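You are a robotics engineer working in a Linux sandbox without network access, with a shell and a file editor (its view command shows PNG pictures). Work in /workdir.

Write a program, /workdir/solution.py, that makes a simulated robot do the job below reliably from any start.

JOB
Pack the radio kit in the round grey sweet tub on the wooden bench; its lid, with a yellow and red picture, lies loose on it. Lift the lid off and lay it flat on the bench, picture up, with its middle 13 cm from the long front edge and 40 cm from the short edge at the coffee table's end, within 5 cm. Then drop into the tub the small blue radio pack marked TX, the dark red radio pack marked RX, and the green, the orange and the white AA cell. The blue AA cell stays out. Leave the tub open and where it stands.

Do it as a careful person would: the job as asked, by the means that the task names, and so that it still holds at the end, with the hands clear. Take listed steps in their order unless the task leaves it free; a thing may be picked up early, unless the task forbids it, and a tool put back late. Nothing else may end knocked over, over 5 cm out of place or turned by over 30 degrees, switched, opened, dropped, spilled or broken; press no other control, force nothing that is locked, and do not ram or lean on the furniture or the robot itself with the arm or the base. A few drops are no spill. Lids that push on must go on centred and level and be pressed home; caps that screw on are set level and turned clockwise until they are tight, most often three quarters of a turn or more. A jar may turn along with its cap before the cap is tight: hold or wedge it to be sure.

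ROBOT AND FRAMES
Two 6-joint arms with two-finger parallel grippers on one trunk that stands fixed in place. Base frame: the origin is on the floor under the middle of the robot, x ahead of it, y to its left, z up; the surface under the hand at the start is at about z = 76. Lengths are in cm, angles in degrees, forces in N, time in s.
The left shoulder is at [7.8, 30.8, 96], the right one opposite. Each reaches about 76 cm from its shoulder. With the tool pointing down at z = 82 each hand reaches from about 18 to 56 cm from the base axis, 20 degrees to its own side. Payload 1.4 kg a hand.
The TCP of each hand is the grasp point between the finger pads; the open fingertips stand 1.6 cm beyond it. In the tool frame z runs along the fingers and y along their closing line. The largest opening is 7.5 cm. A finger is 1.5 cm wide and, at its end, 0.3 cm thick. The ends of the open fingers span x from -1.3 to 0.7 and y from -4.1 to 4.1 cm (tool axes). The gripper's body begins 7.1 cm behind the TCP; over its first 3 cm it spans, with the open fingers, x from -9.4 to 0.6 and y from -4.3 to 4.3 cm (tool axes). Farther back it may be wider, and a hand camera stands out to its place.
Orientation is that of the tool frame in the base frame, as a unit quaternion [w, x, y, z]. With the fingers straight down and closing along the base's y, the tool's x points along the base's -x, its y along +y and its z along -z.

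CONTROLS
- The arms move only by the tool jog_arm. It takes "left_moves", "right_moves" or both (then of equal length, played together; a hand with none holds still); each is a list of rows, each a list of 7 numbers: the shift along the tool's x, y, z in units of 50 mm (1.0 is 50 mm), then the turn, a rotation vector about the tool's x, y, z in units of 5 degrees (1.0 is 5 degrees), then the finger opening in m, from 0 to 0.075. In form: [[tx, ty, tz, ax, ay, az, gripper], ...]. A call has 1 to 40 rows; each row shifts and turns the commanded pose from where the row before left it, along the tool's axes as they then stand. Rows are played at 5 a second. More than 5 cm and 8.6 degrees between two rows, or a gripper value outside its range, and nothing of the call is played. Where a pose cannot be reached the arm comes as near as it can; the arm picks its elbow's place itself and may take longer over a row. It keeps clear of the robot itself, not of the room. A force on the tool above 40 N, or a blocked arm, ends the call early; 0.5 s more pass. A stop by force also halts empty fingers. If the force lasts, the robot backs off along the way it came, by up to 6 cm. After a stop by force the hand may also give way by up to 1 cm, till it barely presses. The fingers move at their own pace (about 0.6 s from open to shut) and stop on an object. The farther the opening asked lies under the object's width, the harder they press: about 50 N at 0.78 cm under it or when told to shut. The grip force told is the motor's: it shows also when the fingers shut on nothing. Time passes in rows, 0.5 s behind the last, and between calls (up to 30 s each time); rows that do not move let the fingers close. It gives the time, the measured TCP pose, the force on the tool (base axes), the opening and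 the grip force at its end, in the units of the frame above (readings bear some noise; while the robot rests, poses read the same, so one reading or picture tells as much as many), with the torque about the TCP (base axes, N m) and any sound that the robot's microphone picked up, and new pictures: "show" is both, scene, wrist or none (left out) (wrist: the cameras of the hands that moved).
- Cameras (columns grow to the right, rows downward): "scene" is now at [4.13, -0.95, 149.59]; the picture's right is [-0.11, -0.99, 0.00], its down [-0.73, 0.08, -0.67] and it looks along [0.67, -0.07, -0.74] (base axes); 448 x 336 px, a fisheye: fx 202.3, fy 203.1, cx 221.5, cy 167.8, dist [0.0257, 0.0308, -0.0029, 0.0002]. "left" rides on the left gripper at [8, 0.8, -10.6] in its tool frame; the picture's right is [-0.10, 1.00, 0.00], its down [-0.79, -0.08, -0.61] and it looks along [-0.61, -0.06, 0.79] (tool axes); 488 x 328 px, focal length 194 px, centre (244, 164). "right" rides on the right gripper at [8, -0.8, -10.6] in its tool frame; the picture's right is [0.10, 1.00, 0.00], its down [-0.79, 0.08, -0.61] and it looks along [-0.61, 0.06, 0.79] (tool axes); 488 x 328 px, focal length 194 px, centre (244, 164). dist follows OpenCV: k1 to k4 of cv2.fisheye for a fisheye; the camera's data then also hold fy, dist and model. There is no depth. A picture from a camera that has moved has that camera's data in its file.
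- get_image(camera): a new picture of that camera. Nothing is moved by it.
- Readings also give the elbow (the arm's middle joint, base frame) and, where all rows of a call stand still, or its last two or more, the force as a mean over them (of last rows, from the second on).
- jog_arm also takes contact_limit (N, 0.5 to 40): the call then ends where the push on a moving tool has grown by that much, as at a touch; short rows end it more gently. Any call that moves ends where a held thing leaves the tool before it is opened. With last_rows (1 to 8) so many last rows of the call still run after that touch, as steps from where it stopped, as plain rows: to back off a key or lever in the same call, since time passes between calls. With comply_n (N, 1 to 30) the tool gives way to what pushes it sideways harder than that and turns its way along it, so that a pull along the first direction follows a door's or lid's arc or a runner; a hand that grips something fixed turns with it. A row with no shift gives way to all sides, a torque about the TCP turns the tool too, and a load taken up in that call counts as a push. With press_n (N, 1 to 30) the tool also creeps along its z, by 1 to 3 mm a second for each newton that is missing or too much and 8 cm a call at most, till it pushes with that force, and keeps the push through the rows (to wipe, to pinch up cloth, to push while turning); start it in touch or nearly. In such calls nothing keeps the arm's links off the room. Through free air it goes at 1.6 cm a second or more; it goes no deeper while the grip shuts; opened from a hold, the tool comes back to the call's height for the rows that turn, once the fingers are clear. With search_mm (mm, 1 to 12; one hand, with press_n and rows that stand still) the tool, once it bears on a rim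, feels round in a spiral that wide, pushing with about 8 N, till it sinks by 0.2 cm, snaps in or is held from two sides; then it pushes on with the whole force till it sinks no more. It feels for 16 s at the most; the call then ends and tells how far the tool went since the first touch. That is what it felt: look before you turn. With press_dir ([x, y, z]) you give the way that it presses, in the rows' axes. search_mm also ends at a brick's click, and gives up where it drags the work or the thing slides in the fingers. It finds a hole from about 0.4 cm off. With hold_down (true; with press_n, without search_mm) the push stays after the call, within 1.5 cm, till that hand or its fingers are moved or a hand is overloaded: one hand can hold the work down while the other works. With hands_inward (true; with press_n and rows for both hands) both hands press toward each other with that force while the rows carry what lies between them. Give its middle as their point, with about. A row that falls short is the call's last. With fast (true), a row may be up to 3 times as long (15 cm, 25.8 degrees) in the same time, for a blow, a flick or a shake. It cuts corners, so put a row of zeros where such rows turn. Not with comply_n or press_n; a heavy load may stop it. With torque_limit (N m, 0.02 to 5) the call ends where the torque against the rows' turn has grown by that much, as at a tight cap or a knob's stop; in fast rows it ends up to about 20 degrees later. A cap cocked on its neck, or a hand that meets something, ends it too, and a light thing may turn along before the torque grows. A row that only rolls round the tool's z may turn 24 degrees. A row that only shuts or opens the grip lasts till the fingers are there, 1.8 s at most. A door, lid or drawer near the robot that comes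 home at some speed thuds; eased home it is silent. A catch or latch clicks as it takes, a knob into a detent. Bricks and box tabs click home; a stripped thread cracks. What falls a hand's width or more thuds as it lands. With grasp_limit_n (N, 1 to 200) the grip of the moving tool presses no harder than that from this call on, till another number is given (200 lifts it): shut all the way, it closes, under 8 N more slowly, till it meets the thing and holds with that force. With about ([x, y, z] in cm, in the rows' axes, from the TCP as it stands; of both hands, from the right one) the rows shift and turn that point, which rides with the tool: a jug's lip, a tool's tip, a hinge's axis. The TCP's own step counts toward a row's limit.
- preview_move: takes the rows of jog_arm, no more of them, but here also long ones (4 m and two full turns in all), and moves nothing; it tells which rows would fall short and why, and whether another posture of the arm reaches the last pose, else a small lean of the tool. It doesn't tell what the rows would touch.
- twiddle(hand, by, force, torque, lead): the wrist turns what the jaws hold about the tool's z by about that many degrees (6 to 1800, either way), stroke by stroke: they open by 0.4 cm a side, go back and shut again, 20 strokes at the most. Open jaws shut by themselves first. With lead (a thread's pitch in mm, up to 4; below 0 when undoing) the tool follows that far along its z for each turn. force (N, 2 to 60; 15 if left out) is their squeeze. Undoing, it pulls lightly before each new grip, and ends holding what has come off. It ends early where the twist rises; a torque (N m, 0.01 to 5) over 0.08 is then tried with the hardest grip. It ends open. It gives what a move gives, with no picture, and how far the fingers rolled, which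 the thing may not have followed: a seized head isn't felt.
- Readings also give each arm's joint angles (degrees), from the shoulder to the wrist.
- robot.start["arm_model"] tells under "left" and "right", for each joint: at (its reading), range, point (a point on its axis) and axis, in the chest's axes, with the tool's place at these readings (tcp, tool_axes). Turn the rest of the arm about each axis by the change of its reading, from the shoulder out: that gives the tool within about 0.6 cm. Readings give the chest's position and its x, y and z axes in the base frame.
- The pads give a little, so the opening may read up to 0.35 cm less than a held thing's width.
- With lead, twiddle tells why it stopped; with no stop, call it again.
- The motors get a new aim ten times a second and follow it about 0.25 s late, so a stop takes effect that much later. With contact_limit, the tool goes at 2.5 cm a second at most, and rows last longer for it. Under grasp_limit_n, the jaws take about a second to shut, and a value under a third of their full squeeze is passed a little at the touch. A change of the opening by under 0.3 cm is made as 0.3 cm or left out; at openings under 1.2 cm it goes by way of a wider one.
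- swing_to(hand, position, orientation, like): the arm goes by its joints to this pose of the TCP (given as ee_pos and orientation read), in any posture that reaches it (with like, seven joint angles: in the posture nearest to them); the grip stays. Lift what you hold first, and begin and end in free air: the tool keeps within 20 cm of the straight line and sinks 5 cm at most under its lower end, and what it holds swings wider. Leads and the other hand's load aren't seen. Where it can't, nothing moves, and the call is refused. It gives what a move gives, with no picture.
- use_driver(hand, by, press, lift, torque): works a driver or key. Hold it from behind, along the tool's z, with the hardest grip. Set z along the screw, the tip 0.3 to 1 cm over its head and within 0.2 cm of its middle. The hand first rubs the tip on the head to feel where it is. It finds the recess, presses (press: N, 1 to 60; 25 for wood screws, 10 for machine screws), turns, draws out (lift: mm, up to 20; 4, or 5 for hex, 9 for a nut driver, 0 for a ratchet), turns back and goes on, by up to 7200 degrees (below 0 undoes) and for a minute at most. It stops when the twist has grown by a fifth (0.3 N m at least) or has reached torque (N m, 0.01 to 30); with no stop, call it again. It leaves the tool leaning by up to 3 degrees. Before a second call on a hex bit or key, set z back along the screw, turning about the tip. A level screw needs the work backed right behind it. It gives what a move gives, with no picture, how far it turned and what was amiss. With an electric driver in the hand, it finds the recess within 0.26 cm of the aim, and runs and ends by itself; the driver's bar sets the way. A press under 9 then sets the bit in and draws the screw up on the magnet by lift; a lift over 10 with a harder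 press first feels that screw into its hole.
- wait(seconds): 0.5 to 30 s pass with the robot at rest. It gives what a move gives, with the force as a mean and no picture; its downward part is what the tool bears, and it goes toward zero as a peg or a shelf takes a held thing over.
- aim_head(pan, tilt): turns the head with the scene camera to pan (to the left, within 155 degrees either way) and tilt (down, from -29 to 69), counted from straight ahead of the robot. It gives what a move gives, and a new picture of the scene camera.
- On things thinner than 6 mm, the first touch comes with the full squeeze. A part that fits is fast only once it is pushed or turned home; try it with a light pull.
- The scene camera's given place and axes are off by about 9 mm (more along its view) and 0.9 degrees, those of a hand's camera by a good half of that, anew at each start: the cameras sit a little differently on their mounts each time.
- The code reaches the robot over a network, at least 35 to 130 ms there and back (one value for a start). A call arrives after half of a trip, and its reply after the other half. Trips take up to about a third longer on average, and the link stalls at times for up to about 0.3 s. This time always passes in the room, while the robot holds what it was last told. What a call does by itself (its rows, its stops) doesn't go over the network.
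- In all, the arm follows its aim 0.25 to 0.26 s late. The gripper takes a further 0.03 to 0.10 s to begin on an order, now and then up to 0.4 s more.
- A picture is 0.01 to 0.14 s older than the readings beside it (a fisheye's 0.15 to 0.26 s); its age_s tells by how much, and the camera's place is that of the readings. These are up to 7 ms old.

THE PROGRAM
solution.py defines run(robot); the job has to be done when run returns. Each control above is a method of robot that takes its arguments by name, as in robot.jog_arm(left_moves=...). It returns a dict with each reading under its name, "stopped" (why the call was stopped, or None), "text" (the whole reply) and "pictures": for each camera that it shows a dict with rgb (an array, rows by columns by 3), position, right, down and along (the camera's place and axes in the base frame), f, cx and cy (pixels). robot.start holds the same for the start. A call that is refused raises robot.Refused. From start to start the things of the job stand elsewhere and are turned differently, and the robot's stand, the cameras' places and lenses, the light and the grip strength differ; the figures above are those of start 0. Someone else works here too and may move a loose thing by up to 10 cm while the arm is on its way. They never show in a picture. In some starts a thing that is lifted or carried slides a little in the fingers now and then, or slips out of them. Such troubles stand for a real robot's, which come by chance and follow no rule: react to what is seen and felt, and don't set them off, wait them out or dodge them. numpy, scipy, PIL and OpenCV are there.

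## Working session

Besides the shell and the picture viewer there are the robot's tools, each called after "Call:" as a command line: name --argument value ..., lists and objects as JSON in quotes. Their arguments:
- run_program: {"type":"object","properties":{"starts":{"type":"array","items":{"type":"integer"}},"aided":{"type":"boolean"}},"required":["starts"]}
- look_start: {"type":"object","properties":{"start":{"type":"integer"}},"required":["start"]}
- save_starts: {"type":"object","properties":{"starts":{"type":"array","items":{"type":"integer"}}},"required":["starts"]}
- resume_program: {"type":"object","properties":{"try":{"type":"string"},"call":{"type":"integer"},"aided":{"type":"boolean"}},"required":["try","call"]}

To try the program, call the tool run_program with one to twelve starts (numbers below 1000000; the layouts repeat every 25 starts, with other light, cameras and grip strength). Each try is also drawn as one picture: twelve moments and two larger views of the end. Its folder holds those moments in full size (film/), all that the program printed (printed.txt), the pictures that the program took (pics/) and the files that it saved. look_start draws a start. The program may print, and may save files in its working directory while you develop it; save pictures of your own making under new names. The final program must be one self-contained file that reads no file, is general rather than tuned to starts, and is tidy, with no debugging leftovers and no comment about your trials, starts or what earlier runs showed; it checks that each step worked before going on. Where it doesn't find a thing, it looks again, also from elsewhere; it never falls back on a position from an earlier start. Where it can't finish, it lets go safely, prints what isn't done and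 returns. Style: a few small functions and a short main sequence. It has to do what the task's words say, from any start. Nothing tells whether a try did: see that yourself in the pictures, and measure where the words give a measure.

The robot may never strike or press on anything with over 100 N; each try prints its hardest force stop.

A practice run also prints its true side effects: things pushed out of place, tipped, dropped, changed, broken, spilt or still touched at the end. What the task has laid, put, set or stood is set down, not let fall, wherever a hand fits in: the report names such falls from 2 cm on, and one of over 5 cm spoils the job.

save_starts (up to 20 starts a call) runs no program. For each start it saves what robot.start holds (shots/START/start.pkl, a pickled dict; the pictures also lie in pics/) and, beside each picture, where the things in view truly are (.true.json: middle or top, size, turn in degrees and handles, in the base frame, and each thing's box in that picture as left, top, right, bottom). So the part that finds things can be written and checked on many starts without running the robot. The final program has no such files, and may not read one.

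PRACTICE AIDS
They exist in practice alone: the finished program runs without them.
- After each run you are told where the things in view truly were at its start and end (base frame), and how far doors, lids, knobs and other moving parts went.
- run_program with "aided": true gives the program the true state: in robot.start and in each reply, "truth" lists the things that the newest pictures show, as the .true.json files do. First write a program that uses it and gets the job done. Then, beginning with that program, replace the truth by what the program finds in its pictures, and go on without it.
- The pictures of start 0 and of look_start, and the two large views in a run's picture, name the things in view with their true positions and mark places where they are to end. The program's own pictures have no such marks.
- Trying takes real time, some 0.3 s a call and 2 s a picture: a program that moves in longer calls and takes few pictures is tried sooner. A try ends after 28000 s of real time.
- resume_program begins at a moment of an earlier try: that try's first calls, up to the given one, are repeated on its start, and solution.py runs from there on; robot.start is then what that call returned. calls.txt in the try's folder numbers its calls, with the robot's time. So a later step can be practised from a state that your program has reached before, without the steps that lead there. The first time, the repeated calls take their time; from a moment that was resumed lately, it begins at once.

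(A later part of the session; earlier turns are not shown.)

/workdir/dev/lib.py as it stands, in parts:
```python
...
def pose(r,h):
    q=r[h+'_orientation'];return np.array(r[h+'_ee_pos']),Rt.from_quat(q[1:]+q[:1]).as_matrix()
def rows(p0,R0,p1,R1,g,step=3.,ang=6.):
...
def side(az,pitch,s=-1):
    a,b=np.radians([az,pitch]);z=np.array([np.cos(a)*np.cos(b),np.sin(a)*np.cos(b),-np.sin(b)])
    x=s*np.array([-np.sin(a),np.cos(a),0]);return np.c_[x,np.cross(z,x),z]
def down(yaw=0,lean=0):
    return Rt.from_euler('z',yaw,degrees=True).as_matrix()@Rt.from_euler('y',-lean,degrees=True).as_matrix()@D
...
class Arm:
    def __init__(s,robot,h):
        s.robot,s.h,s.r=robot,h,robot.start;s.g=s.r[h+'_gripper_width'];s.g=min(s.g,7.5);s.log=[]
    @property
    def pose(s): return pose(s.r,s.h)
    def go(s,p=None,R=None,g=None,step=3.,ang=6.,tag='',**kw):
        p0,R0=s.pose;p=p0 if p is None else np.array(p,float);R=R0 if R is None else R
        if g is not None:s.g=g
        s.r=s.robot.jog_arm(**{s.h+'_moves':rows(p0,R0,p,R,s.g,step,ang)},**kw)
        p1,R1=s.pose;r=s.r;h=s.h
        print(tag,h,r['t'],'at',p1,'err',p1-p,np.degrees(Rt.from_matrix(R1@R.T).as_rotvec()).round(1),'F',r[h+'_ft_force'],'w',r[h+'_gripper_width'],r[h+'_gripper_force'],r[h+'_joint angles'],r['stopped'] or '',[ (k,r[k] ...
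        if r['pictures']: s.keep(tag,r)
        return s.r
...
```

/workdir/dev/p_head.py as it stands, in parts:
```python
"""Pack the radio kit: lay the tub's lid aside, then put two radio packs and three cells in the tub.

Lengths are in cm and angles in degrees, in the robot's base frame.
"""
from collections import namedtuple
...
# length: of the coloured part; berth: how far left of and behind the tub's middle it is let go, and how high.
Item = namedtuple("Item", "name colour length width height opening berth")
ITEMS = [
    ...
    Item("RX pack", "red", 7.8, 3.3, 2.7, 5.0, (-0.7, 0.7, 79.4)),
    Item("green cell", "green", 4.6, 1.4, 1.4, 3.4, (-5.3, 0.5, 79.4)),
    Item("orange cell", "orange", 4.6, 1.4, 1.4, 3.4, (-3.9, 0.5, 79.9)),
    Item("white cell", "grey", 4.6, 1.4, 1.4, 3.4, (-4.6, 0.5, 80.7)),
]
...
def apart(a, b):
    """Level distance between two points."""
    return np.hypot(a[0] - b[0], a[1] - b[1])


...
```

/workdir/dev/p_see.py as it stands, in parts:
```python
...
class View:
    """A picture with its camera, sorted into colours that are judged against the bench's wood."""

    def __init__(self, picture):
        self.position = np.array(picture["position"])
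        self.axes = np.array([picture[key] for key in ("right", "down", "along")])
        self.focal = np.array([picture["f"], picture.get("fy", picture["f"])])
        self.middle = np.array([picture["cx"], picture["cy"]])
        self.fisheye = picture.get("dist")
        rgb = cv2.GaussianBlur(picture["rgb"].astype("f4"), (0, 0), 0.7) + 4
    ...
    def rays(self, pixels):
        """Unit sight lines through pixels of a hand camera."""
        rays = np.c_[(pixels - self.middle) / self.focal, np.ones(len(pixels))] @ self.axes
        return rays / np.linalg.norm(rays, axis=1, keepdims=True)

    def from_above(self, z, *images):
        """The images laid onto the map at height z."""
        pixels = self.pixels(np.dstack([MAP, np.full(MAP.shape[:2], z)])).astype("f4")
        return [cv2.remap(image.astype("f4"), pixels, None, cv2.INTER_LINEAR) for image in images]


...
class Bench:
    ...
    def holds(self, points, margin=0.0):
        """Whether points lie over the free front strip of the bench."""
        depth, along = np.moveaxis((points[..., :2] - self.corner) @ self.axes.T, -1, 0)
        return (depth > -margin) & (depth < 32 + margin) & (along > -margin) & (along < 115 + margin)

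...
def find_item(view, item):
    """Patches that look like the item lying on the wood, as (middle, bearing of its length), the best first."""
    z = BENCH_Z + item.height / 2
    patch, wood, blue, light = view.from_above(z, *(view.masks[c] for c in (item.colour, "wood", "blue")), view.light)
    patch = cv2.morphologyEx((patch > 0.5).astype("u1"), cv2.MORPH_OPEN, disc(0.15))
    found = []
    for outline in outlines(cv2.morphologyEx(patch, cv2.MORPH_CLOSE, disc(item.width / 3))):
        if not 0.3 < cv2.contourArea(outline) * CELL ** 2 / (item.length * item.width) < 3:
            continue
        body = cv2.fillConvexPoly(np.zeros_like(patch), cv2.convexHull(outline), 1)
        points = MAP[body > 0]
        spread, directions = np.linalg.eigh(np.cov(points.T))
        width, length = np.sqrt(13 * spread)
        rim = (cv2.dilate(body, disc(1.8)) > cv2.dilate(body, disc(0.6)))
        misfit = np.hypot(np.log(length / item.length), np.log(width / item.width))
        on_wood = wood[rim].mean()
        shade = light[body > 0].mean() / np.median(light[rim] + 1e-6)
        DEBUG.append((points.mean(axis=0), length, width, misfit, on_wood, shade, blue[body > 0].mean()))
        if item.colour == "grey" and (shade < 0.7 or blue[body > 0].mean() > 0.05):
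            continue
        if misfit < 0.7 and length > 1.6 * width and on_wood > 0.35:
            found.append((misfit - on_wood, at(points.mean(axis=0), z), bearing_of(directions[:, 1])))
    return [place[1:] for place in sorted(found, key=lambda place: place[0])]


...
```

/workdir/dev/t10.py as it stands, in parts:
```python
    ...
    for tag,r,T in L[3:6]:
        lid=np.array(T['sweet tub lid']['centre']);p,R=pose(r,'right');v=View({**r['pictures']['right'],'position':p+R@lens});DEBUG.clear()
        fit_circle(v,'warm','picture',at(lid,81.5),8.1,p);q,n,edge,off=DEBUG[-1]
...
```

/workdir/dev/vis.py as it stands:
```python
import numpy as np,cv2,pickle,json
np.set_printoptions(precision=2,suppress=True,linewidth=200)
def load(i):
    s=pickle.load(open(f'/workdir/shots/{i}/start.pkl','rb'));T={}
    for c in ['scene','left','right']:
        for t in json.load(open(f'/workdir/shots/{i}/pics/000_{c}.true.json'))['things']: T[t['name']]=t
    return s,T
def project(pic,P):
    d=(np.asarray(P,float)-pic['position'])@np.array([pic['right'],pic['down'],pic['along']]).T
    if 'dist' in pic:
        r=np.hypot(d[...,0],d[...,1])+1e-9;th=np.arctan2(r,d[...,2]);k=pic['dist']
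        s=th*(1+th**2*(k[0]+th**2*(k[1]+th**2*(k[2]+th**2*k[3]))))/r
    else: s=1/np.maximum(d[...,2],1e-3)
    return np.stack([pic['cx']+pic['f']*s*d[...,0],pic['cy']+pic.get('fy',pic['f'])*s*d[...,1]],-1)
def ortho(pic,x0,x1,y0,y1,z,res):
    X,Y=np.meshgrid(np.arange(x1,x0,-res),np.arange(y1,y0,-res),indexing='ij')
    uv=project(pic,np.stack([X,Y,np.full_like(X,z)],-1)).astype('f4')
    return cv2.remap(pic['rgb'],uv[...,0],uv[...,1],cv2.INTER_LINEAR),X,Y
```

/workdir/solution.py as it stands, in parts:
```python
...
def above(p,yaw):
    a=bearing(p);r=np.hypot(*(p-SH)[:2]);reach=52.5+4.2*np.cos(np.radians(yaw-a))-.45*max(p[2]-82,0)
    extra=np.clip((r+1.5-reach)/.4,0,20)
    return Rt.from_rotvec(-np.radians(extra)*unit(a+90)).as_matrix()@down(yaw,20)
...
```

View /tmp/m2.png

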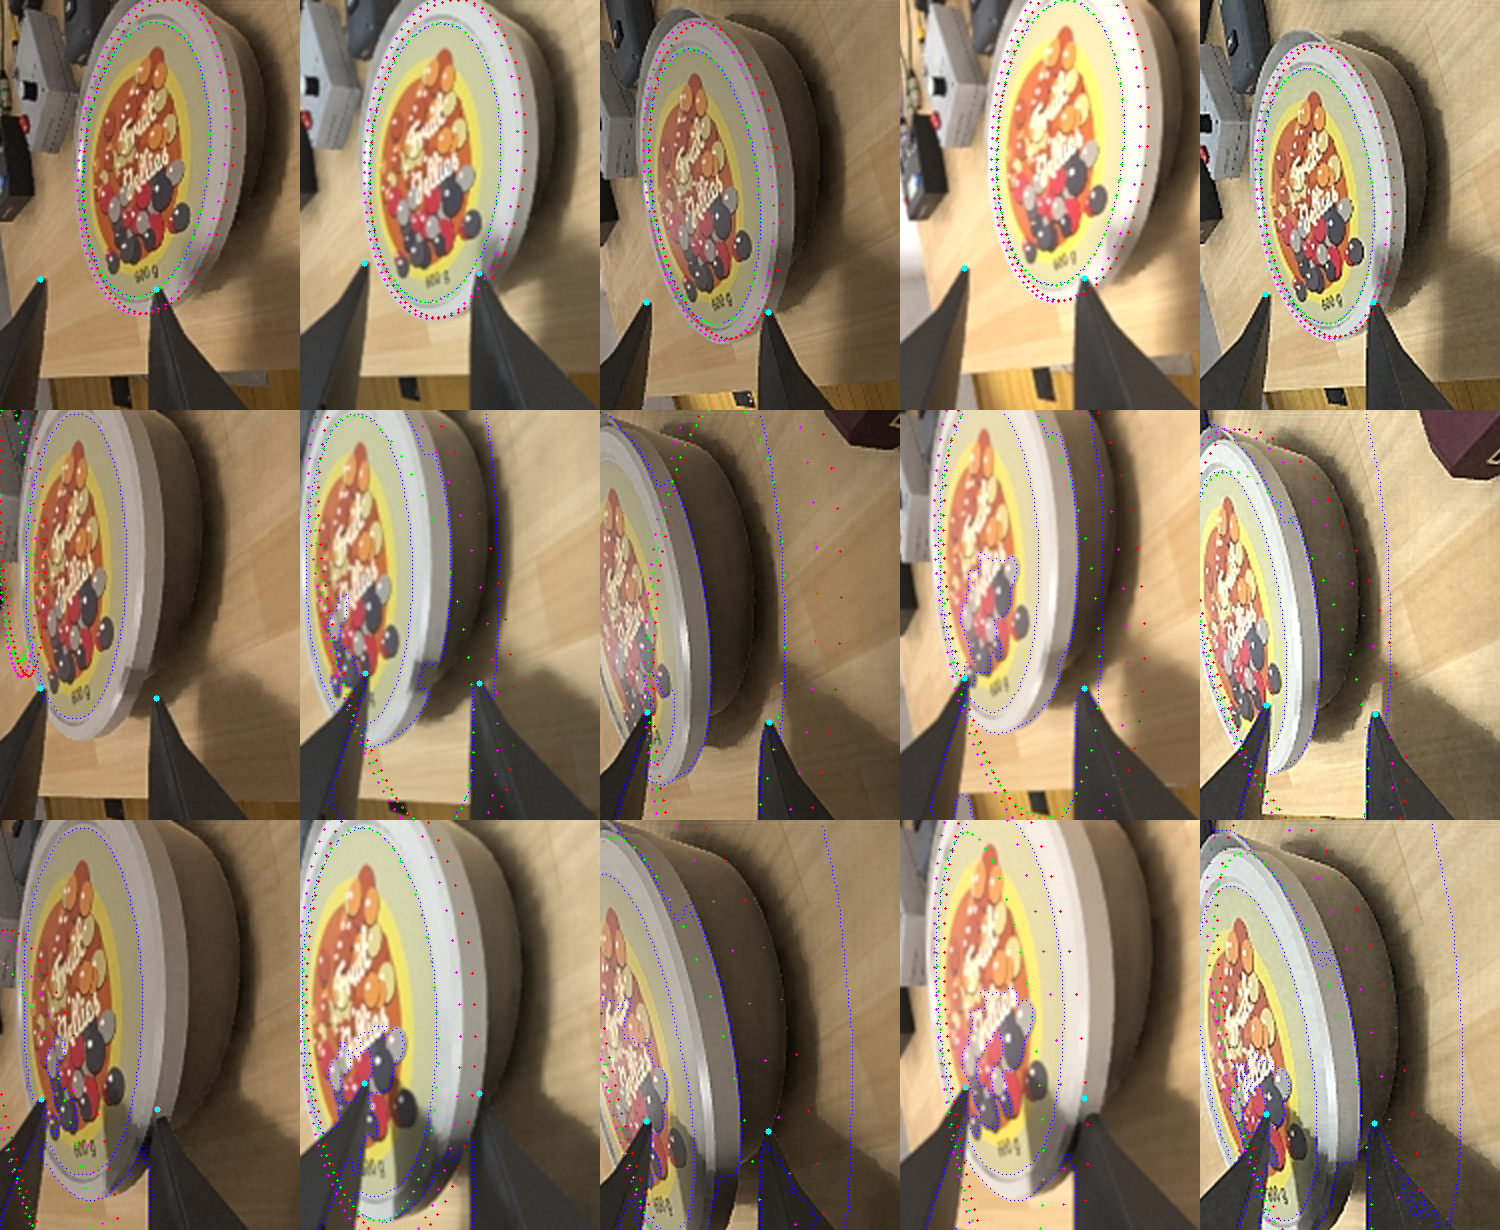

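```bash
cd /workdir/dev && cat > prog.py <<'E'
"""Pack the radio kit: lay the tub's lid aside, then put two radio packs and three cells in the tub.

Lengths are in cm and angles in degrees, in the robot's base frame.
"""
from collections import namedtuple

import cv2
import numpy as np
from scipy.optimize import least_squares
from scipy.spatial.transform import Rotation
from scipy.stats import siegelslopes

UP = np.array([0.0, 0.0, 1.0])
BENCH_Z, CARRY_Z = 76.0, 88.0
FRONT_FACE = 1.1  # so much the bench's front face adds to its top in the head camera's view
RIM_Z, RIM_RADIUS = 81.0, 8.6
LID_THICKNESS, PICTURE_RADIUS = 0.5, 8.1
LID_FROM_FRONT, LID_FROM_END, LID_TOLERANCE = 13.0, 40.0, 2.5
LID_BEARING = 45.0  # the hand comes at the lid's overhanging edge this way

SHOULDERS = {"left": np.array([6.0, 30.0, 0.0]), "right": np.array([6.0, -30.0, 0.0])}
PARKING = {"left": ((14, 56, 100), 60), "right": ((30, -50, 98), -20)}
OPEN_TIPS = np.array([[0.5, -3.9, 1.6], [0.5, 3.9, 1.6]])
HEAD_AIMS = [(15, 58), (25, 52), (5, 50)]
LOOKOUTS = [(33, -24, 97), (44, -30, 94), (42, -12, 94), (32, -44, 95), (30, -6, 94), (38, 8, 95)]

# length: of the coloured part. berth: where it is let go, to the left of and short of the tub's middle, and how high.
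Item = namedtuple("Item", "name colour length width height opening berth")
ITEMS = [
    Item("TX pack", "blue", 7.8, 3.3, 2.7, 5.0, (3.5, 0.7, 78.1)),
    Item("RX pack", "red", 7.8, 3.3, 2.7, 5.0, (-0.7, 0.7, 78.1)),
    Item("green cell", "green", 4.6, 1.4, 1.4, 3.4, (-5.3, 0.5, 78.3)),
    Item("orange cell", "orange", 4.6, 1.4, 1.4, 3.4, (-3.9, 0.5, 78.9)),
    Item("white cell", "grey", 4.6, 1.4, 1.4, 3.4, (-4.6, 0.5, 79.7)),
]

# The map onto which pictures are laid as if seen from above.
GRID = 0.15
MAP = np.array([15.0, -75.0]) + GRID * np.indices((400, 1080)).transpose(1, 2, 0)


class Trouble(Exception):
    """The job cannot go on."""


# ---------------------------------------------------------------- geometry

def unit(bearing):
    return np.array([np.cos(np.radians(bearing)), np.sin(np.radians(bearing)), 0.0])


def bearing_of(vector):
    return np.degrees(np.arctan2(vector[1], vector[0]))


def apart(a, b):
    """Level distance between two points."""
    return np.hypot(a[0] - b[0], a[1] - b[1])


def at(point, z):
    return np.array([point[0], point[1], z])


def aligned(line, bearing):
    """The direction along this line that is nearest to the bearing."""
    return bearing + (line - bearing + 90) % 180 - 90


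def turn(axis, angle):
    return Rotation.from_rotvec(np.radians(angle) * np.asarray(axis, float)).as_matrix()


def downward(yaw, lean=0.0):
    """Tool axes with the fingers down, leaning forward along the yaw and closing across it."""
    return turn(UP, yaw) @ turn([0, 1, 0], 180 - lean)


def sideways(pitch):
    """Tool axes for the lid: one finger above the other, pointing down by the pitch."""
    along = turn(unit(LID_BEARING + 90), pitch) @ unit(LID_BEARING)
    across = unit(LID_BEARING - 90)
    return np.c_[across, np.cross(along, across), along]


# ---------------------------------------------------------------- seeing

class View:
    """A picture with its camera, sorted into colours that are judged against the bench's wood."""

    def __init__(self, picture):
        self.position = np.array(picture["position"])
        self.axes = np.array([picture[key] for key in ("right", "down", "along")])
        self.focal = np.array([picture["f"], picture.get("fy", picture["f"])])
        self.middle = np.array([picture["cx"], picture["cy"]])
        self.fisheye = picture.get("dist")
        rgb = cv2.GaussianBlur(picture["rgb"].astype("f4"), (0, 0), 0.7) + 4
        red, yellow = np.log(rgb[..., 0] / rgb[..., 1]), np.log(rgb[..., 1] / rgb[..., 2])
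        light = rgb.max(axis=2)
        wood = (light > 100) & (light < 252) & (red > 0.03) & (red < 0.4) & (yellow > 0.18) & (yellow < 0.55)
        if wood.sum() > 500:
            red, yellow = red - np.median(red[wood]) + 0.17, yellow - np.median(yellow[wood]) + 0.32
        self.light = light = light / np.median(light[wood] if wood.any() else light)
        self.masks = {
            "wood": (red > -0.05) & (red < 0.36) & (yellow > 0.19) & (yellow - red < 0.33) & (light > 0.3),
            "grey": (abs(red) < 0.18) & (abs(yellow - 0.02) < 0.17) & (light > 0.3),
            "blue": (red + yellow < -0.2) & (yellow < 0),
            "red": (red > 0.3) & (yellow < 0.2) & (light < 0.75),
            "green": (red < -0.15) & (yellow > 0.15),
            "orange": (red > 0.3) & (yellow > 0.6) & (yellow > red),
            "warm": ((yellow > 0.17) | (red > 0.25)) & (light > 0.45),
            "gaudy": ((yellow - red > 0.35) | (red > 0.33)) & (light > 0.55),
        }

    def pixels(self, points):
        local = (points - self.position) @ self.axes.T
        if self.fisheye is None:
            scale = 1 / np.maximum(local[..., 2], 1e-3)
        else:
            radius = np.hypot(local[..., 0], local[..., 1]) + 1e-9
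            angle = np.arctan2(radius, local[..., 2])
            scale = angle * np.polyval([*self.fisheye[::-1], 1], angle ** 2) / radius
        return self.middle + self.focal * local[..., :2] * scale[..., None]

    def rays(self, pixels):
        """Unit sight lines through pixels of a hand camera."""
        rays = np.c_[(pixels - self.middle) / self.focal, np.ones(len(pixels))] @ self.axes
        return rays / np.linalg.norm(rays, axis=1, keepdims=True)

    def from_above(self, z, *images):
        """The images laid onto the map at height z."""
        pixels = self.pixels(np.dstack([MAP, np.full(MAP.shape[:2], z)])).astype("f4")
        return [cv2.remap(image.astype("f4"), pixels, None, cv2.INTER_LINEAR) for image in images]


class Bench:
    """The bench's front corner at the coffee table's end, and the directions of its edges."""

    def __init__(self, corner, slope):
        self.corner = corner
        self.axes = np.array([[1.0, -slope], [-slope, -1.0]]) / np.hypot(1, slope)
        self.lid_goal = at(corner + np.array([LID_FROM_FRONT, LID_FROM_END]) @ self.axes, BENCH_Z)

    def holds(self, points, margin=0.0):
        """Whether points lie over the free front strip of the bench."""
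        depth, along = np.moveaxis((points[..., :2] - self.corner) @ self.axes.T, -1, 0)
        return (depth > -margin) & (depth < 32 + margin) & (along > -margin) & (along < 120 + margin)


def disc(radius):
    size = 2 * round(radius / GRID) + 1
    return cv2.getStructuringElement(cv2.MORPH_ELLIPSE, (size, size))


def outlines(mask):
    return cv2.findContours(mask.astype("u1"), cv2.RETR_EXTERNAL, cv2.CHAIN_APPROX_NONE)[0]


def find_bench(view):
    """The bench, from the head camera. The coffee table is at its left end."""
    wood, = view.from_above(BENCH_Z, view.masks["wood"])
    found = outlines(cv2.morphologyEx((wood > 0.5).astype("u1"), cv2.MORPH_OPEN, disc(2.0)))
    if not found:
        return None
    top = cv2.fillPoly(np.zeros(wood.shape, "u1"), [max(found, key=cv2.contourArea)], 1)
    xs, ys = MAP[:, 0, 0], MAP[0, :, 1]
    columns = top.sum(axis=0) * GRID > 15
    if columns.sum() * GRID < 70:
        return None
    slope, front = siegelslopes(xs[top.argmax(axis=0)][columns][::5] + FRONT_FACE, ys[columns][::5])
    depth = xs - front - slope * ys[columns].max()
    rows = (depth > 4) & (depth < 22)
    if not rows.any() or abs(slope) > 0.2:
        return None
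    end = np.median(ys[::-1][top[rows, ::-1].argmax(axis=1)] + slope * depth[rows])
    return Bench(np.array([front + slope * end, end]), slope) if end < ys[-1] - 3 else None


def find_rings(view, bench, z, rings, least):
    """The place on the bench that best fits rings of (colour, inner radius, outer radius, weight)."""
    score = 0
    for colour, inner, outer, weight in rings:
        reach = np.arange(-round(outer / GRID), round(outer / GRID) + 1) * GRID
        radius = np.hypot(*np.meshgrid(reach, reach))
        ring = ((radius >= inner) & (radius <= outer)).astype("f4")
        score += weight * cv2.filter2D(view.from_above(z, view.masks[colour])[0], -1, ring / ring.sum())
    best = np.unravel_index((score * bench.holds(MAP)).argmax(), score.shape)
    return at(MAP[best], z) if score[best] > least else None


def find_lid(view, bench, z):
    """A gaudy picture within a grey ring, from the head camera."""
    rings = [("gaudy", 0, 6, 1), ("gaudy", 8, 11, -1), ("grey", 8.1, 9.3, 0.5), ("grey", 6, 7.5, -0.5)]
    return find_rings(view, bench, z, rings, 0.45)


def find_tub(view, bench):
    """The open tub's grey inside, from the head camera."""
    rings = [("grey", 0, RIM_RADIUS, 1), ("grey", RIM_RADIUS, RIM_RADIUS + 2, -1)]
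    return find_rings(view, bench, RIM_Z, rings, 0.5)


def round_edge(view, colour, core, guess, radius):
    """Outline pixels of the patch of this colour near the guess that has the most of the core colour."""
    ring = np.array([guess + (radius + 6) * unit(angle) for angle in range(0, 360, 10)])
    near = np.zeros(view.light.shape, "u1")
    cv2.fillConvexPoly(near, cv2.convexHull(view.pixels(ring).clip(-2000, 2000).astype("i4")), 1)
    near = cv2.dilate(near, np.ones((31, 31), "u1"))
    patches = cv2.morphologyEx(near & view.masks[colour], cv2.MORPH_OPEN, np.ones((3, 3), "u1"))
    labels = cv2.connectedComponents(patches)[1]
    votes = labels[view.masks[core] & (labels > 0)]
    if not len(votes):
        return np.zeros((0, 2))
    edge = outlines(labels == np.bincount(votes).argmax())[0][::2, 0]
    return edge[(edge > 1).all(axis=1) & (edge < np.array(near.shape[::-1]) - 2).all(axis=1)]


def fit_circle(view, colour, core, guess, radius, tcp):
    """Middle of a level circle near the guess, from a hand camera. The hand's true tilt is fitted along."""
    edge = round_edge(view, colour, core, guess, radius)
    if len(edge) < 40:
        return None
    rays = np.array([view.rays(edge + step) for step in ((0, 0), (1, 0), (0, 1))])

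    def misfit(change):
        tilt = turn([*change[3:], 0], 1)
        sights, eye = rays @ tilt.T, tcp + tilt @ (view.position - tcp) - guess - change[:3]
        spokes = eye[2] * sights[..., :2] - sights[..., 2:] * eye[:2]
        off = np.linalg.norm(spokes, axis=2) + radius * sights[..., 2]
        return off[0] / (np.hypot(*(off[1:] - off[0])) + 1e-9), spokes[0]

    def cost(change, slack):
        off = misfit(change)[0]
        return np.r_[np.sign(off) * np.sqrt(np.log1p((off / slack) ** 2) * 100 / len(off)), change / [5, 5, 1, 4, 4]]

    change = np.zeros(5)
    for slack in (12, 4, 1.5):
        change = least_squares(cost, change, args=(slack,)).x
    off, spokes = misfit(change)
    close = abs(off) < 2
    sectors = len(set(bearing_of(spokes[close].T) // 10))
    good = sectors >= 22 and close.mean() > 0.55 and abs(change[2]) < 3 and np.hypot(*change[3:]) < 12
    return guess + change[:3] if good else None


def find_item(view, item):
    """Patches that look like the item lying on the wood, as (middle, bearing of its length), the best first."""
    z = BENCH_Z + item.height / 2
    patch, wood, blue, light = view.from_above(z, *(view.masks[c] for c in (item.colour, "wood", "blue")), view.light)
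    patch = cv2.morphologyEx((patch > 0.5).astype("u1"), cv2.MORPH_OPEN, disc(GRID))
    found = []
    for outline in outlines(cv2.morphologyEx(patch, cv2.MORPH_CLOSE, disc(item.width / 3))):
        if not 0.3 < cv2.contourArea(outline) * GRID ** 2 / (item.length * item.width) < 3:
            continue
        body = cv2.fillConvexPoly(np.zeros_like(patch), cv2.convexHull(outline), 1)
        inside, around = body > 0, cv2.dilate(body, disc(1.8)) > cv2.dilate(body, disc(0.6))
        spread, directions = np.linalg.eigh(np.cov(MAP[inside].T))
        width, length = np.sqrt(13 * spread)
        misfit = np.hypot(np.log(length / item.length), np.log(width / item.width))
        if item.colour == "grey" and (light[inside].mean() < 0.7 * np.median(light[around]) or blue[inside].mean() > 0.05):
            continue
        if misfit < 0.7 and length > 1.6 * width and wood[around].mean() > 0.35:
            found.append((misfit - wood[around].mean(), at(MAP[inside].mean(axis=0), z), bearing_of(directions[:, 1])))
    return [place[1:] for place in sorted(found, key=lambda place: place[0])]


def shows_in_tub(view, item, tub):
    """Whether a hand camera above the tub sees the item's colour inside it."""
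    patch, light = view.from_above(BENCH_Z + 2, view.masks[item.colour], view.light)
    inside = np.linalg.norm(MAP - tub[:2], axis=2) < RIM_RADIUS
    patch = inside & (patch > 0.5)
    if item.colour == "grey" and patch.any():
        patch &= light > 1.15 * np.median(light[patch])
    return cv2.morphologyEx(patch.astype("u1"), cv2.MORPH_OPEN, disc(0.3)).sum() * GRID ** 2 > 1.0


def find_lens(picture, light, tcp, axes):
    """The hand camera's place in the tool frame, from where the open fingertips show dark in the image 'light'."""
    view, sums = View(picture), np.zeros((3, 4))
    for tip, (u, v) in zip(OPEN_TIPS, view.pixels(tcp + OPEN_TIPS @ axes.T).astype(int)):
        window = cv2.GaussianBlur(light, (0, 0), 0.7)[v - 30:v + 50, u - 35:u + 35]
        dark = window < (np.percentile(window[-8:], 10) + np.median(window[:15])) / 2
        if not dark[-1].any():
            return None
        labels = cv2.connectedComponents(dark.astype("u1"))[1]
        rows, columns = np.nonzero(labels == np.bincount(labels[-1][dark[-1]]).argmax())
        pixel = [columns[rows <= rows.min() + 1].mean() + u - 35, rows.min() + v - 30]
        ray = view.rays(np.array([pixel]))[0] @ axes
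        across = np.eye(3) - np.outer(ray, ray)
        sums += np.c_[across, across @ tip]
    lens = np.linalg.solve(sums[:, :3], sums[:, 3])
    rays_meet = np.linalg.norm(across @ (tip - lens)) < 0.08
    return lens if rays_meet and np.linalg.norm(lens - (view.position - tcp) @ axes) < 2.5 else None


# ---------------------------------------------------------------- moving

class Hand:
    """One arm, moved from its measured pose, since the soft joints leave it short of the command."""

    def __init__(self, robot, side):
        self.robot, self.side = robot, side
        self.opening, self.lens = 7.5, None
        self.read(robot.start)

    def read(self, reply):
        w, *xyz = reply[self.side + "_orientation"]
        self.axes = Rotation.from_quat([*xyz, w]).as_matrix()
        self.tcp = np.array(reply[self.side + "_ee_pos"])
        self.width = reply[self.side + "_gripper_width"]

    def rows_to(self, tcp, axes, step):
        shift, spin = tcp - self.tcp, Rotation.from_matrix(self.axes.T @ axes).as_rotvec(degrees=True)
        count = int(min(max(np.linalg.norm(shift) / step, np.linalg.norm(spin) / min(4 * step, 8)), 38)) + 1
        grip = self.opening / 100
        rows = [[*shift @ self.axes @ turn(spin, k / count) / count / 5, *spin / count / 5, grip] for k in range(count)]
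        return np.array(rows + [[0] * 6 + [grip]]).tolist()

    def move(self, tcp=None, axes=None, opening=None, step=3.0, within=None, **options):
        """Go straight there, correcting till it is within that distance. False if it is stopped or falls short."""
        tcp = self.tcp if tcp is None else np.array(tcp, float)
        axes = self.axes if axes is None else axes
        self.opening = self.opening if opening is None else opening
        for _ in range(5):
            reply = self.robot.jog_arm(**{self.side + "_moves": self.rows_to(tcp, axes, step)}, **options)
            self.read(reply)
            if reply["stopped"] or any("out of reach" in key for key in reply):
                return False
            if within is None or np.linalg.norm(self.tcp - tcp) < within:
                return True
        return np.linalg.norm(self.tcp - tcp) < 2 * within

    def rise(self, z=CARRY_Z):
        if self.tcp[2] < z - 1.5:
            axes = self.axes
            if not self.move(at(self.tcp, z), step=2, within=1.2):
                self.move(at(self.tcp, z) - 5 * unit(self.bearing(self.tcp)), axes, step=2, within=1.2)

    def park(self):
        self.rise()
        place, yaw = PARKING[self.side]
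        self.move(place, downward(yaw))

    def bearing(self, point):
        return bearing_of(point - SHOULDERS[self.side])

    def overhand(self, point, yaw, lean=20.0):
        """Tool axes for a grip from above at this point, leaning outward too where the arm needs that to reach."""
        bearing = self.bearing(point)
        reach = 47.0 + (0.2 + 0.21 * np.cos(np.radians(yaw - bearing))) * lean - 0.45 * max(point[2] - 82, 0)
        outward = np.clip((apart(point, SHOULDERS[self.side]) - reach) / 0.4, 0, 20)
        return turn(unit(bearing + 90), -outward) @ downward(yaw, lean)

    def holds(self, width):
        return max(width - 0.6, 0.15) < self.width < width + 0.6

    def picture(self):
        return self.robot.get_image(camera=self.side)["pictures"][self.side]

    def look(self):
        return View({**self.picture(), "position": self.tcp + self.axes @ self.lens})


def calibrate(hand):
    """Find the hand camera's true place. Of several pictures the brightest pixels leave only the fingers dark."""
    light = hand.robot.start["pictures"][hand.side]["rgb"].max(axis=2)
    for shift in ((0, 0, 0), (-2, 10, -4), (4, 20, -6)):
        place, yaw = PARKING[hand.side]
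        hand.move(np.add(place, shift), downward(yaw), opening=7.5)
        picture = hand.picture()
        light = np.maximum(light, picture["rgb"].max(axis=2))
        hand.lens = find_lens(picture, light.astype("f4"), hand.tcp, hand.axes)
        if hand.lens is not None:
            return
    raise Trouble("the hand camera does not show the fingertips")


# ---------------------------------------------------------------- the lid

def overview(robot):
    """The bench, the lid and the tub as the head camera sees them. The tub is None while the lid hides it."""
    for pan, tilt in HEAD_AIMS:
        view = View(robot.aim_head(pan=pan, tilt=tilt)["pictures"]["scene"])
        bench = find_bench(view)
        if bench is not None:
            tub = find_tub(view, bench)
            lid = find_lid(view, bench, (RIM_Z if tub is None else BENCH_Z) + LID_THICKNESS)
            if lid is not None:
                return bench, lid, tub
    raise Trouble("the bench and the lid are not in view")


def sight_lid(hand, guess):
    """The middle of the lid's top, as the hand finds it from just before the pinch."""
    way, lid = unit(LID_BEARING), None
    hand.move(guess - 14 * way + 13 * UP, sideways(50), opening=4)
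    for height, pitch in ((10, 38), (7, 30), (8, 34)):
        hand.move(guess - 13.5 * way + height * UP, sideways(pitch), step=2)
        seen = fit_circle(hand.look(), "warm", "gaudy", at(guess, RIM_Z + LID_THICKNESS), PICTURE_RADIUS, hand.tcp)
        if seen is not None:
            if lid is not None and apart(seen, lid) < 1.5:
                return seen
            guess = lid = seen
    return lid


def lift_lid(hand, lid):
    """Slip one finger under the overhang, tip the lid up to the fingers' slope, pinch it and lift it off."""
    way = unit(LID_BEARING)
    for back, height, pitch, opening, step, within in (
            (12.5, 1.2, 28, 4.0, 1.5, 0.4), (9.5, 0.0, 28, 4.0, 1.0, 0.3), (7.8, -0.2, 28, 4.0, 1.0, 0.3),
            (7.7, 1.4, 25, 2.1, 0.5, 0.4), (7.4, 3.2, 22, 1.5, 0.5, 0.4), (7.1, 5.6, 20, 0.0, 0.6, None),
            (7.1, 10.0, 18, 0.0, 1.0, 1.0)):
        if not hand.move(lid - back * way + height * UP, sideways(pitch), opening, step, within):
            return False
    return hand.holds(LID_THICKNESS)


def lay_lid(hand, goal):
    """Set the held lid's far edge on the bench, lower its near edge on one finger and draw the finger out."""
    way, axes = unit(LID_BEARING), sideways(42)
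    hand.move(goal - 7.1 * way + 15 * UP, sideways(22), step=2)
    if not hand.holds(LID_THICKNESS):
        return
    hand.move(goal - 7.1 * way + 6.9 * UP, sideways(24), step=1, within=0.6)
    hand.move(opening=2.5)
    low = goal - 7.7 * way + 0.6 * UP - axes @ [0, 1.75, 1.6]
    hand.move(low, axes, opening=3.5, step=0.7)
    hand.move(low - 4 * way, axes, step=0.7, within=0.8)


def withdraw(hand):
    """From the sideways pose back to parking. A lid that is still between the fingers is not dropped from a height."""
    hand.move(hand.tcp - 3 * unit(LID_BEARING), opening=4, step=1)
    hand.move(at(hand.tcp, 93), sideways(42))
    hand.move((34, -10, 97), downward(20, 20))
    hand.park()


def slide_lid(hand, lid, goal):
    """Press lightly on the lid's middle and slide it to the goal."""
    axes = hand.overhand(at(lid, 84), hand.bearing(lid), lean=0)
    hand.move(at(lid, CARRY_Z + 4), hand.overhand(at(lid, CARRY_Z + 4), hand.bearing(lid), lean=0), opening=2)
    if hand.move(at(lid, 82.5), axes, step=2, within=0.8):
        hand.move(press_n=4)
        hand.move(hand.tcp + at(goal - lid, 0), axes, step=0.6, press_n=4)
    hand.park()


def set_lid_aside(robot, left, right):
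    """Bring the lid to its place. Gives the last overview."""
    for _ in range(7):
        bench, lid, tub = overview(robot)
        if tub is not None and apart(lid, bench.lid_goal) < LID_TOLERANCE:
            return bench, lid, tub
        if tub is not None:
            slide_lid(left, lid, bench.lid_goal)
            continue
        seen = sight_lid(right, lid)
        if seen is not None and lift_lid(right, seen):
            lay_lid(right, at(seen + bench.lid_goal - lid, BENCH_Z + 0.7 * (seen[2] - lid[2])))
        withdraw(right)
    return overview(robot)


# ---------------------------------------------------------------- the kit

class Tub:
    """The open tub, as the hand finds it from where it lets things go."""

    def __init__(self, hand, guess):
        self.hand, self.middle, self.yaw = hand, guess, hand.bearing(guess)
        hand.move(opening=0)
        for short, z in ((6, 92), (4, 94), (8, 90)):
            if self.look(short, z)[1]:
                return
        raise Trouble("the hand camera does not find the tub")

    def look(self, short=4, z=CARRY_Z + 1):
        """Look in from above. Gives the view and whether the rim was found in it."""
        hand, place = self.hand, at(self.middle - short * unit(self.yaw), z)
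        hand.move(place, hand.overhand(place, self.yaw), step=2.5)
        view = hand.look()
        seen = fit_circle(view, "grey", "grey", at(self.middle, RIM_Z), RIM_RADIUS, hand.tcp)
        if seen is not None:
            self.middle = seen
        return view, seen is not None

    def contains(self, item):
        return shows_in_tub(self.look()[0], item, self.middle)


def search(hand, item, is_free):
    """Places on the bench where the item may lie, from one lookout after another."""
    for lookout in LOOKOUTS:
        hand.rise()
        hand.move(lookout, hand.overhand(np.array(lookout), hand.bearing(lookout), lean=0), opening=0)
        for middle, line in [place for place in find_item(hand.look(), item) if is_free(place[0])][:2]:
            yield middle, aligned(line, hand.bearing(middle))


def close_in(hand, item, middle, yaw):
    """Come down on the item, looking at each step. Gives its place, or None if it is not where it was."""
    gaps = [12.0, 7.0, 4.0] if item.height < 2 else [12.0, 7.5, 4.8]
    for gap in gaps + gaps[-1:] * 2:
        axes = hand.overhand(middle + 2 * UP, yaw)
        if not hand.move(middle - gap * axes[:, 2], axes, item.opening, step=gap / 4, within=gap / 12):
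            return None
        seen = [place for place in find_item(hand.look(), item) if apart(place[0], middle) < 0.8 * gap - 1.5]
        if not seen:
            return None
        off, (middle, line) = apart(seen[0][0], middle), seen[0]
        turned, yaw = aligned(line, yaw) - yaw, aligned(line, yaw)
        if gap == gaps[-1] and off < 0.6 and abs(turned) < 8:
            break
    return middle, yaw


def grasp(hand, item, middle, yaw, deeper):
    """Take the item: a pack by its upper half, a cell with the fingertips down at the bench."""
    axes = hand.overhand(middle + 2 * UP, yaw)

    def place(opening, clearance):
        lowest = min((axes @ [x, y * opening / 2, 1.6])[2] for x in (-0.7, 0.7) for y in (-1, 1))
        return middle + axes[:, 2] * (BENCH_Z + clearance - lowest - middle[2]) / axes[2, 2]

    if item.height > 2:
        reached = hand.move(place(item.opening, 0.7 - deeper), axes, step=0.6, within=0.5)
    else:
        reached = (hand.move(place(item.opening, 0.5), axes, step=0.6, within=0.4)
                   and hand.move(place(2.2, -0.35 - deeper), axes, opening=2.2, step=0.4))
    if reached:
        hand.move(opening=0, grasp_limit_n=25)
    if not (reached and hand.holds(item.width)):
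        hand.move(opening=item.opening)
    hand.rise()
    return hand.opening == 0 and hand.holds(item.width)


def put_in(hand, item, tub):
    """Lower the held item to its berth in the tub and let it go. False if it was lost on the way."""
    tub.look()
    left, short, z = item.berth
    berth = at(tub.middle + left * unit(tub.yaw + 90) - short * unit(tub.yaw), z)
    axes = hand.overhand(berth, tub.yaw)
    tcp = berth - axes[:, 2] * (1.2 if item.height > 2 else 0.7)
    hand.move(at(tcp, 85), axes, step=1.5, within=0.4)
    held = hand.holds(item.width)
    if held:
        hand.move(tcp, axes, step=0.6)
        hand.move(opening=item.width + 1.0)
    hand.rise()
    return held


def pack(hand, item, tub, is_free):
    """Get one item into the tub, trying again if it is moved, missed or lost."""
    misses = 0
    for _ in range(8):
        for attempt, guess in enumerate(search(hand, item, is_free)):
            place = close_in(hand, item, *guess)
            if place is not None:
                break
            hand.rise()
        else:
            break
        if not grasp(hand, item, *place, deeper=0.3 * min(misses, 2)):
            misses += 1
        elif put_in(hand, item, tub) and tub.contains(item):
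            return True
    return tub.contains(item)


# ---------------------------------------------------------------- the job

def let_go(hand):
    """Lower what the hand may still hold before opening, then park."""
    if hand.opening == 0 and hand.width > 0.15:
        hand.move(at(hand.tcp, BENCH_Z + 3), step=0.6, contact_limit=15)
        hand.move(opening=min(hand.width + 1.5, 7.5))
    hand.park()


def run(robot):
    left, right = Hand(robot, "left"), Hand(robot, "right")
    done = {"lid": False, **{item.name: False for item in ITEMS}}
    try:
        left.park()
        calibrate(right)
        bench, lid, tub = set_lid_aside(robot, left, right)
        if tub is None:
            raise Trouble("the lid is still on the tub")
        done["lid"] = apart(lid, bench.lid_goal) < 2 * LID_TOLERANCE
        tub = Tub(right, tub)

        def is_free(point):
            return bench.holds(point, margin=5) and apart(point, tub.middle) > 7 and apart(point, lid) > 11

        for item in ITEMS:
            done[item.name] = pack(right, item, tub, is_free)
    except (Trouble, robot.Refused) as trouble:
        print("Stopped:", trouble)
    let_go(right)
    missing = [name for name in done if not done[name]]
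    print("Not done: " + ", ".join(missing) if missing else "The kit is packed and the lid lies at its place.")
E
cat > shim.py <<'E'


# ======== development shim (not part of the final program)
import pickle as _pk, sys as _sys, time as _time
np.set_printoptions(precision=2, suppress=True, linewidth=220, legacy='1.25')
_LOG, _T, _OUT, _N = [], {}, [], [0]
def _p(*a): _OUT.append(f'{_N[0]:3d} ' + ' '.join(str(x) for x in a))
class _Robot:
    def __init__(s, r): s.r, s.start, s.Refused = r, r.start, r.Refused; s.note(r.start)
    def note(s, r):
        for t in r.get('truth', []): _T[t['name']] = t
    def __getattr__(s, n):
        def f(**k):
            r = getattr(s.r, n)(**k); _N[0] += 1; s.note(r); s.last = r
            x = [(k, r[k]) for k in r if 'sound' in k or 'hear' in k or 'reach' in k or 'short' in k]
            if r.get('stopped') or x: _p('   !!', r.get('stopped') or '', x or '')
            return r
        return f
def _wrap(name, show):
    f = globals()[name]
    def g(*a, **k):
        r = f(*a, **k); _p(name, show(r, *a, **k)); return r
    globals()[name] = g
_NAMES = dict(zip([i.name for i in ITEMS], ['radio transmitter', 'radio receiver', 'green AA cell', 'orange AA cell', 'white AA cell']))
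def _tr(n):
    t = _T.get(_NAMES.get(n, n)); return f"| true {t['centre']} {(t['yaw'] + 180) % 180 - 90:.0f} t{t['tilt']}" if t else ''
_mv = Hand.move
def _move(s, tcp=None, axes=None, opening=None, step=3.0, within=None, **o):
    t = s.tcp if tcp is None else np.array(tcp, float); n = _N[0]; ok = _mv(s, tcp, axes, opening, step, within, **o); r = s.robot.last
    _p('  mv', _sys._getframe(1).f_code.co_name, 'x%d' % (_N[0] - n), s.tcp, 'err', s.tcp - t, 'w', s.width, 'F', r[s.side + '_ft_force'], '' if ok else 'FAIL'); return ok
Hand.move = _move
_lk = Hand.look
def _look(s):
    pic = {**s.picture(), "position": s.tcp + s.axes @ s.lens}
    _LOG.append((_N[0], _sys._getframe(1).f_code.co_name, _CUR[0], pic, s.tcp, s.axes, dict(_T))); return View(pic)
Hand.look = _look
_CUR = ['']
_pack = pack
def pack(hand, item, *a, **k):
    _CUR[0] = item.name; _p('=====', item.name); r = _pack(hand, item, *a, **k); _p('packed', r, _tr(item.name)); return r
_wrap('find_lens', lambda r, *a: r)
_wrap('overview', lambda r, *a: f"corner {r[0].corner} goal {r[0].lid_goal} lid {r[1]} tub {r[2]} {_tr('sweet tub lid')} {_tr('sweet tub')}")
_wrap('fit_circle', lambda r, v, c, *a: f"{r} {_tr('sweet tub' if c == 'grey' else 'sweet tub lid')}")
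_wrap('find_item', lambda r, v, i: f"{[(p[0][:2], round(aligned(p[1], 0))) for p in r]} {_tr(i.name)}".replace('array', ''))
_wrap('shows_in_tub', lambda r, v, i, t: f"{r} {_tr(i.name)}")
_wrap('grasp', lambda r, h, i, *a, **k: f"{r} {_tr(i.name)}")
_wrap('put_in', lambda r, h, i, *a: r)
_wrap('lift_lid', lambda r, *a: r)
_run = run
def run(robot):
    try: _run(_Robot(robot))
    finally:
        _pk.dump(_LOG, open('log.pkl', 'wb')); open('trace.txt', 'w').write('\n'.join(_OUT) + '\n')
E
cat > mk.sh <<'E'
#!/bin/bash
# mk.sh [final] [extra.py]
cd /workdir/dev
if [ "$1" = final ]; then cp prog.py ../solution.py; else cat prog.py shim.py $1 > ../solution.py; fi
python -c "import ast;ast.parse(open('/workdir/solution.py').read())" && wc -l ../solution.py
E
chmod +x mk.sh && ./mk.sh
cat > t8.py <<'E'
import pickle,sys
from prog import *
import prog
from lib import pose,side,down
np.set_printoptions(precision=2,suppress=True,linewidth=200)
print(abs(sideways(28)-side(45,28)).max(),abs(downward(33,20)-down(33,20)).max())
N=['radio transmitter','radio receiver','green AA cell','orange AA cell','white AA cell']
for f in [3,5,7,12,14]:
    L=pickle.load(open(f'../runs/008_start{f}/log.pkl','rb'));k=-1
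    r=L[1][1];p,R=pose(r,'right');pic=r['pictures']['right']
    lens=find_lens(pic,np.maximum(pic['rgb'].max(2),L[0][1]['pictures']['right']['rgb'].max(2)).astype('f4'),p,R);print('\nstart',f)
    for tag,r,T in L[2:]:
        lid=np.array(T['sweet tub lid']['centre']);tub=np.array(T['sweet tub']['centre'])
        if 'scene' in r['pictures']:
            if tag in('tilt2','end'):continue
            v=View(r['pictures']['scene']);b=find_bench(v);l=find_lid(v,b,lid[2]+.25);t=find_tub(v,b)
            print('  ',tag,'lid',l if l is None else (l-lid)[:2],'tub',t if t is None else (t-tub)[:2],'meas',b.axes@(l[:2]-b.corner),lid);continue
        p,R=pose(r,'right');v=View({**r['pictures']['right'],'position':p+R@lens})
        if tag=='hov0':k+=1
        if tag in('survey1','survey2','hov3'):
            o=[]
            for j in (range(5) if k<0 else [k]):
                c=find_item(v,ITEMS[j]);t=T[N[j]]
                e=lambda c:np.r_[(c[0]-t['centre'])[:2]@np.array([unit(t['yaw']+90)[:2],unit(t['yaw'])[:2]]).T,(c[1]-t['yaw'])%180-90].round(1)
                o.append(f"{ITEMS[j].colour}:{len(c)}"+(str(e(c[0])) if c else ''))
            print('  ',*o,end='\n' if k<0 else '')
E
python t8.py
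```

```text
658 ../solution.py
1.1102230246251565e-16 2.220446049250313e-16

start 3
   scene lid [ 0.5 -0.8] tub None meas [14.28 67.97] [45.7 -1.  81.3]
   blue:1[-1.4  0.1 -5.9] red:2[-1.9  1.4 -4.6] green:1[-1.6 -2.4 -6.1] orange:0 grey:1[ 4.2 -7.1 68.2]
   blue:1[35.7 52.7 81. ] red:1[-1.1  0.1 -5.6] green:1[-0.6 -1.9 -3.9] orange:1[-2.  -0.2 -3.4] grey:2[-1.  -1.2 -8.9]
   scene2 lid [ 0.75 -0.3 ] tub [ 0.45 -0.9 ] meas [15.11 40.37] [46.5 25.8 76.2]
   blue:1[-1.6  0.1 -4. ]   red:1[-2.2  0.1 -2.7]   green:1[-0.2 -0.7 -2.9]   orange:1[-0.9 -0.3 -4. ]   grey:2[-4.9  3.7  8.1]
start 5
   scene lid [-2.3  -0.25] tub [13.55 40.3 ] meas [13.37 64.35] [40.7  4.  81.3]
   blue:1[ 0.4 -1.1 -5.6] red:1[ 0.5  0.3 -4.6] green:1[ 0.7 -0.4 -5.2] orange:2[-0.4  1.1 -6.2] grey:2[-0.2 -0.6 -4.9]
   blue:0 red:1[ 0.5 -1.1 -4.9] green:0 orange:1[-1.3  0.  -5.2] grey:2[-9.7 43.9 17.1]
   scene2 lid [-2.65 -0.85] tub [-2.55 -0.35] meas [13.35 38.94] [40.9 30.1 76.2]
   blue:1[-0.8 -0.9 -3.4]   red:1[-1.8 -0.7 -4.6]   green:1[-0.8  0.5 -2.8]   orange:1[ 0.  -0.3 -4.9]   grey:1[-0.4 -0.5 -4. ]
start 7
   scene lid [-0.65  0.5 ] tub [15.65 21.1 ] meas [13.3  65.25] [40.7  4.  81.3]
   blue:2[-1.4 -0.8  2.2] red:1[-1.2 -1.1  4.6] green:1[-0.  -0.4  1.5] orange:1[-1.2  0.8  0.8] grey:2[-0.8  0.7  2.7]
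   blue:0 red:1[-1.3 -0.5  3.3] green:0 orange:1[-0.9  0.   2. ] grey:1[-1.6 -0.   1.7]
   scene2 lid [-0.65  0.15] tub [-1.    0.45] meas [13.2  39.04] [40.4 30.3 76.2]
   blue:1[-0.6 -0.4  2.4]   red:1[-1.9 -0.1  0.4]   green:1[ 0.5 -0.3  2. ]   orange:1[-1.5 -0.1  2.1]   grey:2[-1.3 -0.1  1.2]
start 12
   scene lid [-0.1 -0.2] tub None meas [13.97 65.44] [45.7 -1.  81.3]
   blue:2[-2.3  0.2 -2.5] red:1[-2.8  0.7 -0.8] green:1[ 1.2 -0.3 -0.4] orange:2[ -5.5 -17.7  18.2] grey:4[-1.   1.8 -2.5]
   blue:0 red:1[-2.   0.2 -1.3] green:2[ 0.4 -0.1  0.1] orange:0 grey:2[-0.5  1.1 -1.2]
   scene2 lid [-0.05 -0.45] tub [-0.15 -0.3 ] meas [14.35 39.3 ] [46.1 25.5 76.2]
   blue:1[-1.5  0.5  0.2]   red:1[-2.4  0.4 -1.9]   green:1[-0.2 -0.3 -1. ]   orange:1[-0.3 -0.3  0.8]   grey:2[-0.2  0.1 -0.2]
start 14
   scene lid [0.2  0.95] tub None meas [14.26 67.21] [45.7  4.  81.3]
   blue:1[-0.7 -0.7  1.7] red:1[-0.4 -0.7  3.9] green:1[-0.2  0.4  1. ] orange:3[ -7.1  23.5 -36.6] grey:3[-1.  -0.3 -0.8]
   blue:0 red:1[-0.5 -0.4  4. ] green:0 orange:1[-0.3 -0.4  1.1] grey:2[-0.5 -0.4 -0. ]
   scene2 lid [-0.45  1.45] tub [0.   1.15] meas [14.42 40.44] [45.9 30.2 76.2]
   blue:1[-1.  -0.6  1.6]   red:1[-1.9 -0.3 -0.2]   green:2[-0.6  0.1  0.2]   orange:1[ 0.1 -0.   2.5]   grey:1[-1.4 -0.1  0. ]
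```

```bash
cd /workdir/dev && cat > t11.py <<'E'
import pickle,sys,glob
from prog import *
from lib import pose
from vis import load,ortho
np.set_printoptions(precision=2,suppress=True,linewidth=200)
N=['radio transmitter','radio receiver','green AA cell','orange AA cell','white AA cell']
def views():
    for f in [3,5,7,12,14]:
        L=pickle.load(open(f'../runs/008_start{f}/log.pkl','rb'));k=-1
        r=L[1][1];p,R=pose(r,'right');pic=r['pictures']['right']
        lens=find_lens(pic,np.maximum(pic['rgb'].max(2),L[0][1]['pictures']['right']['rgb'].max(2)).astype('f4'),p,R)
        for tag,r,T in L[2:]:
            if tag=='hov0':k+=1
            if tag in('survey1','survey2','hov0','hov6','hov3'):
                p,R=pose(r,'right');yield f'{f}{tag[-2:]}',{**r['pictures']['right'],'position':p+R@lens},T,(range(5) if k<0 else range(k,5))
    for i in range(20):
        s,T=load(i);yield f's{i}',s['pictures']['right'],T,range(5)
bad=[];miss=[];ng=0
for name,pic,T,js in views():
    v=View(pic);tub=np.array(T['sweet tub']['centre']);lid=T['sweet tub lid']['centre'];front=tub[0]-16
    for j in js:
        if N[j] not in T:continue
        t=T[N[j]];hit=False
        def crop(c):
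            im=ortho(pic,c[0]-6,c[0]+5.99,c[1]-6,c[1]+5.99,76+ITEMS[j].height/2,.12)[0].copy();cv2.putText(im,f'{name} {ITEMS[j].colour[:4]}',(1,9),0,.35,(0,255,255));cv2.putText(im,f'{c[0]-front:.0f},{c[1]:.0f}',(1,96),0,.35,(0,255,255));return im
        for c,line in find_item(v,ITEMS[j]):
            if not(front-5<c[0]<front+37 and c[1]>-60 and apart(c,tub)>7 and apart(c,lid)>11):continue
            if apart(c,t['centre'])<6 and abs(aligned(line,t['yaw']+90)-t['yaw']-90)<25 and not hit:hit=True;ng+=1
            else:bad.append(crop(c))
        u=v.pixels(np.array(t['centre']))
        if not hit and 10<u[0]<478 and 10<u[1]<135:miss.append(crop(t['centre']))
def sheet(a):
    a=a[:60];a=a+[np.zeros_like(bad[0] if bad else miss[0])]*(-len(a)%15 if a else 15);return np.vstack([np.hstack(a[i:i+15]) for i in range(0,len(a),15)])
print('good',ng,'false',len(bad),'missed',len(miss))
cv2.imwrite('/tmp/m2.png',np.vstack([sheet(bad),np.full((10,1500,3),255,'u1'),sheet(miss)])[...,::-1])
E
python t11.py
```

```text
good 293 false 87 missed 2
```

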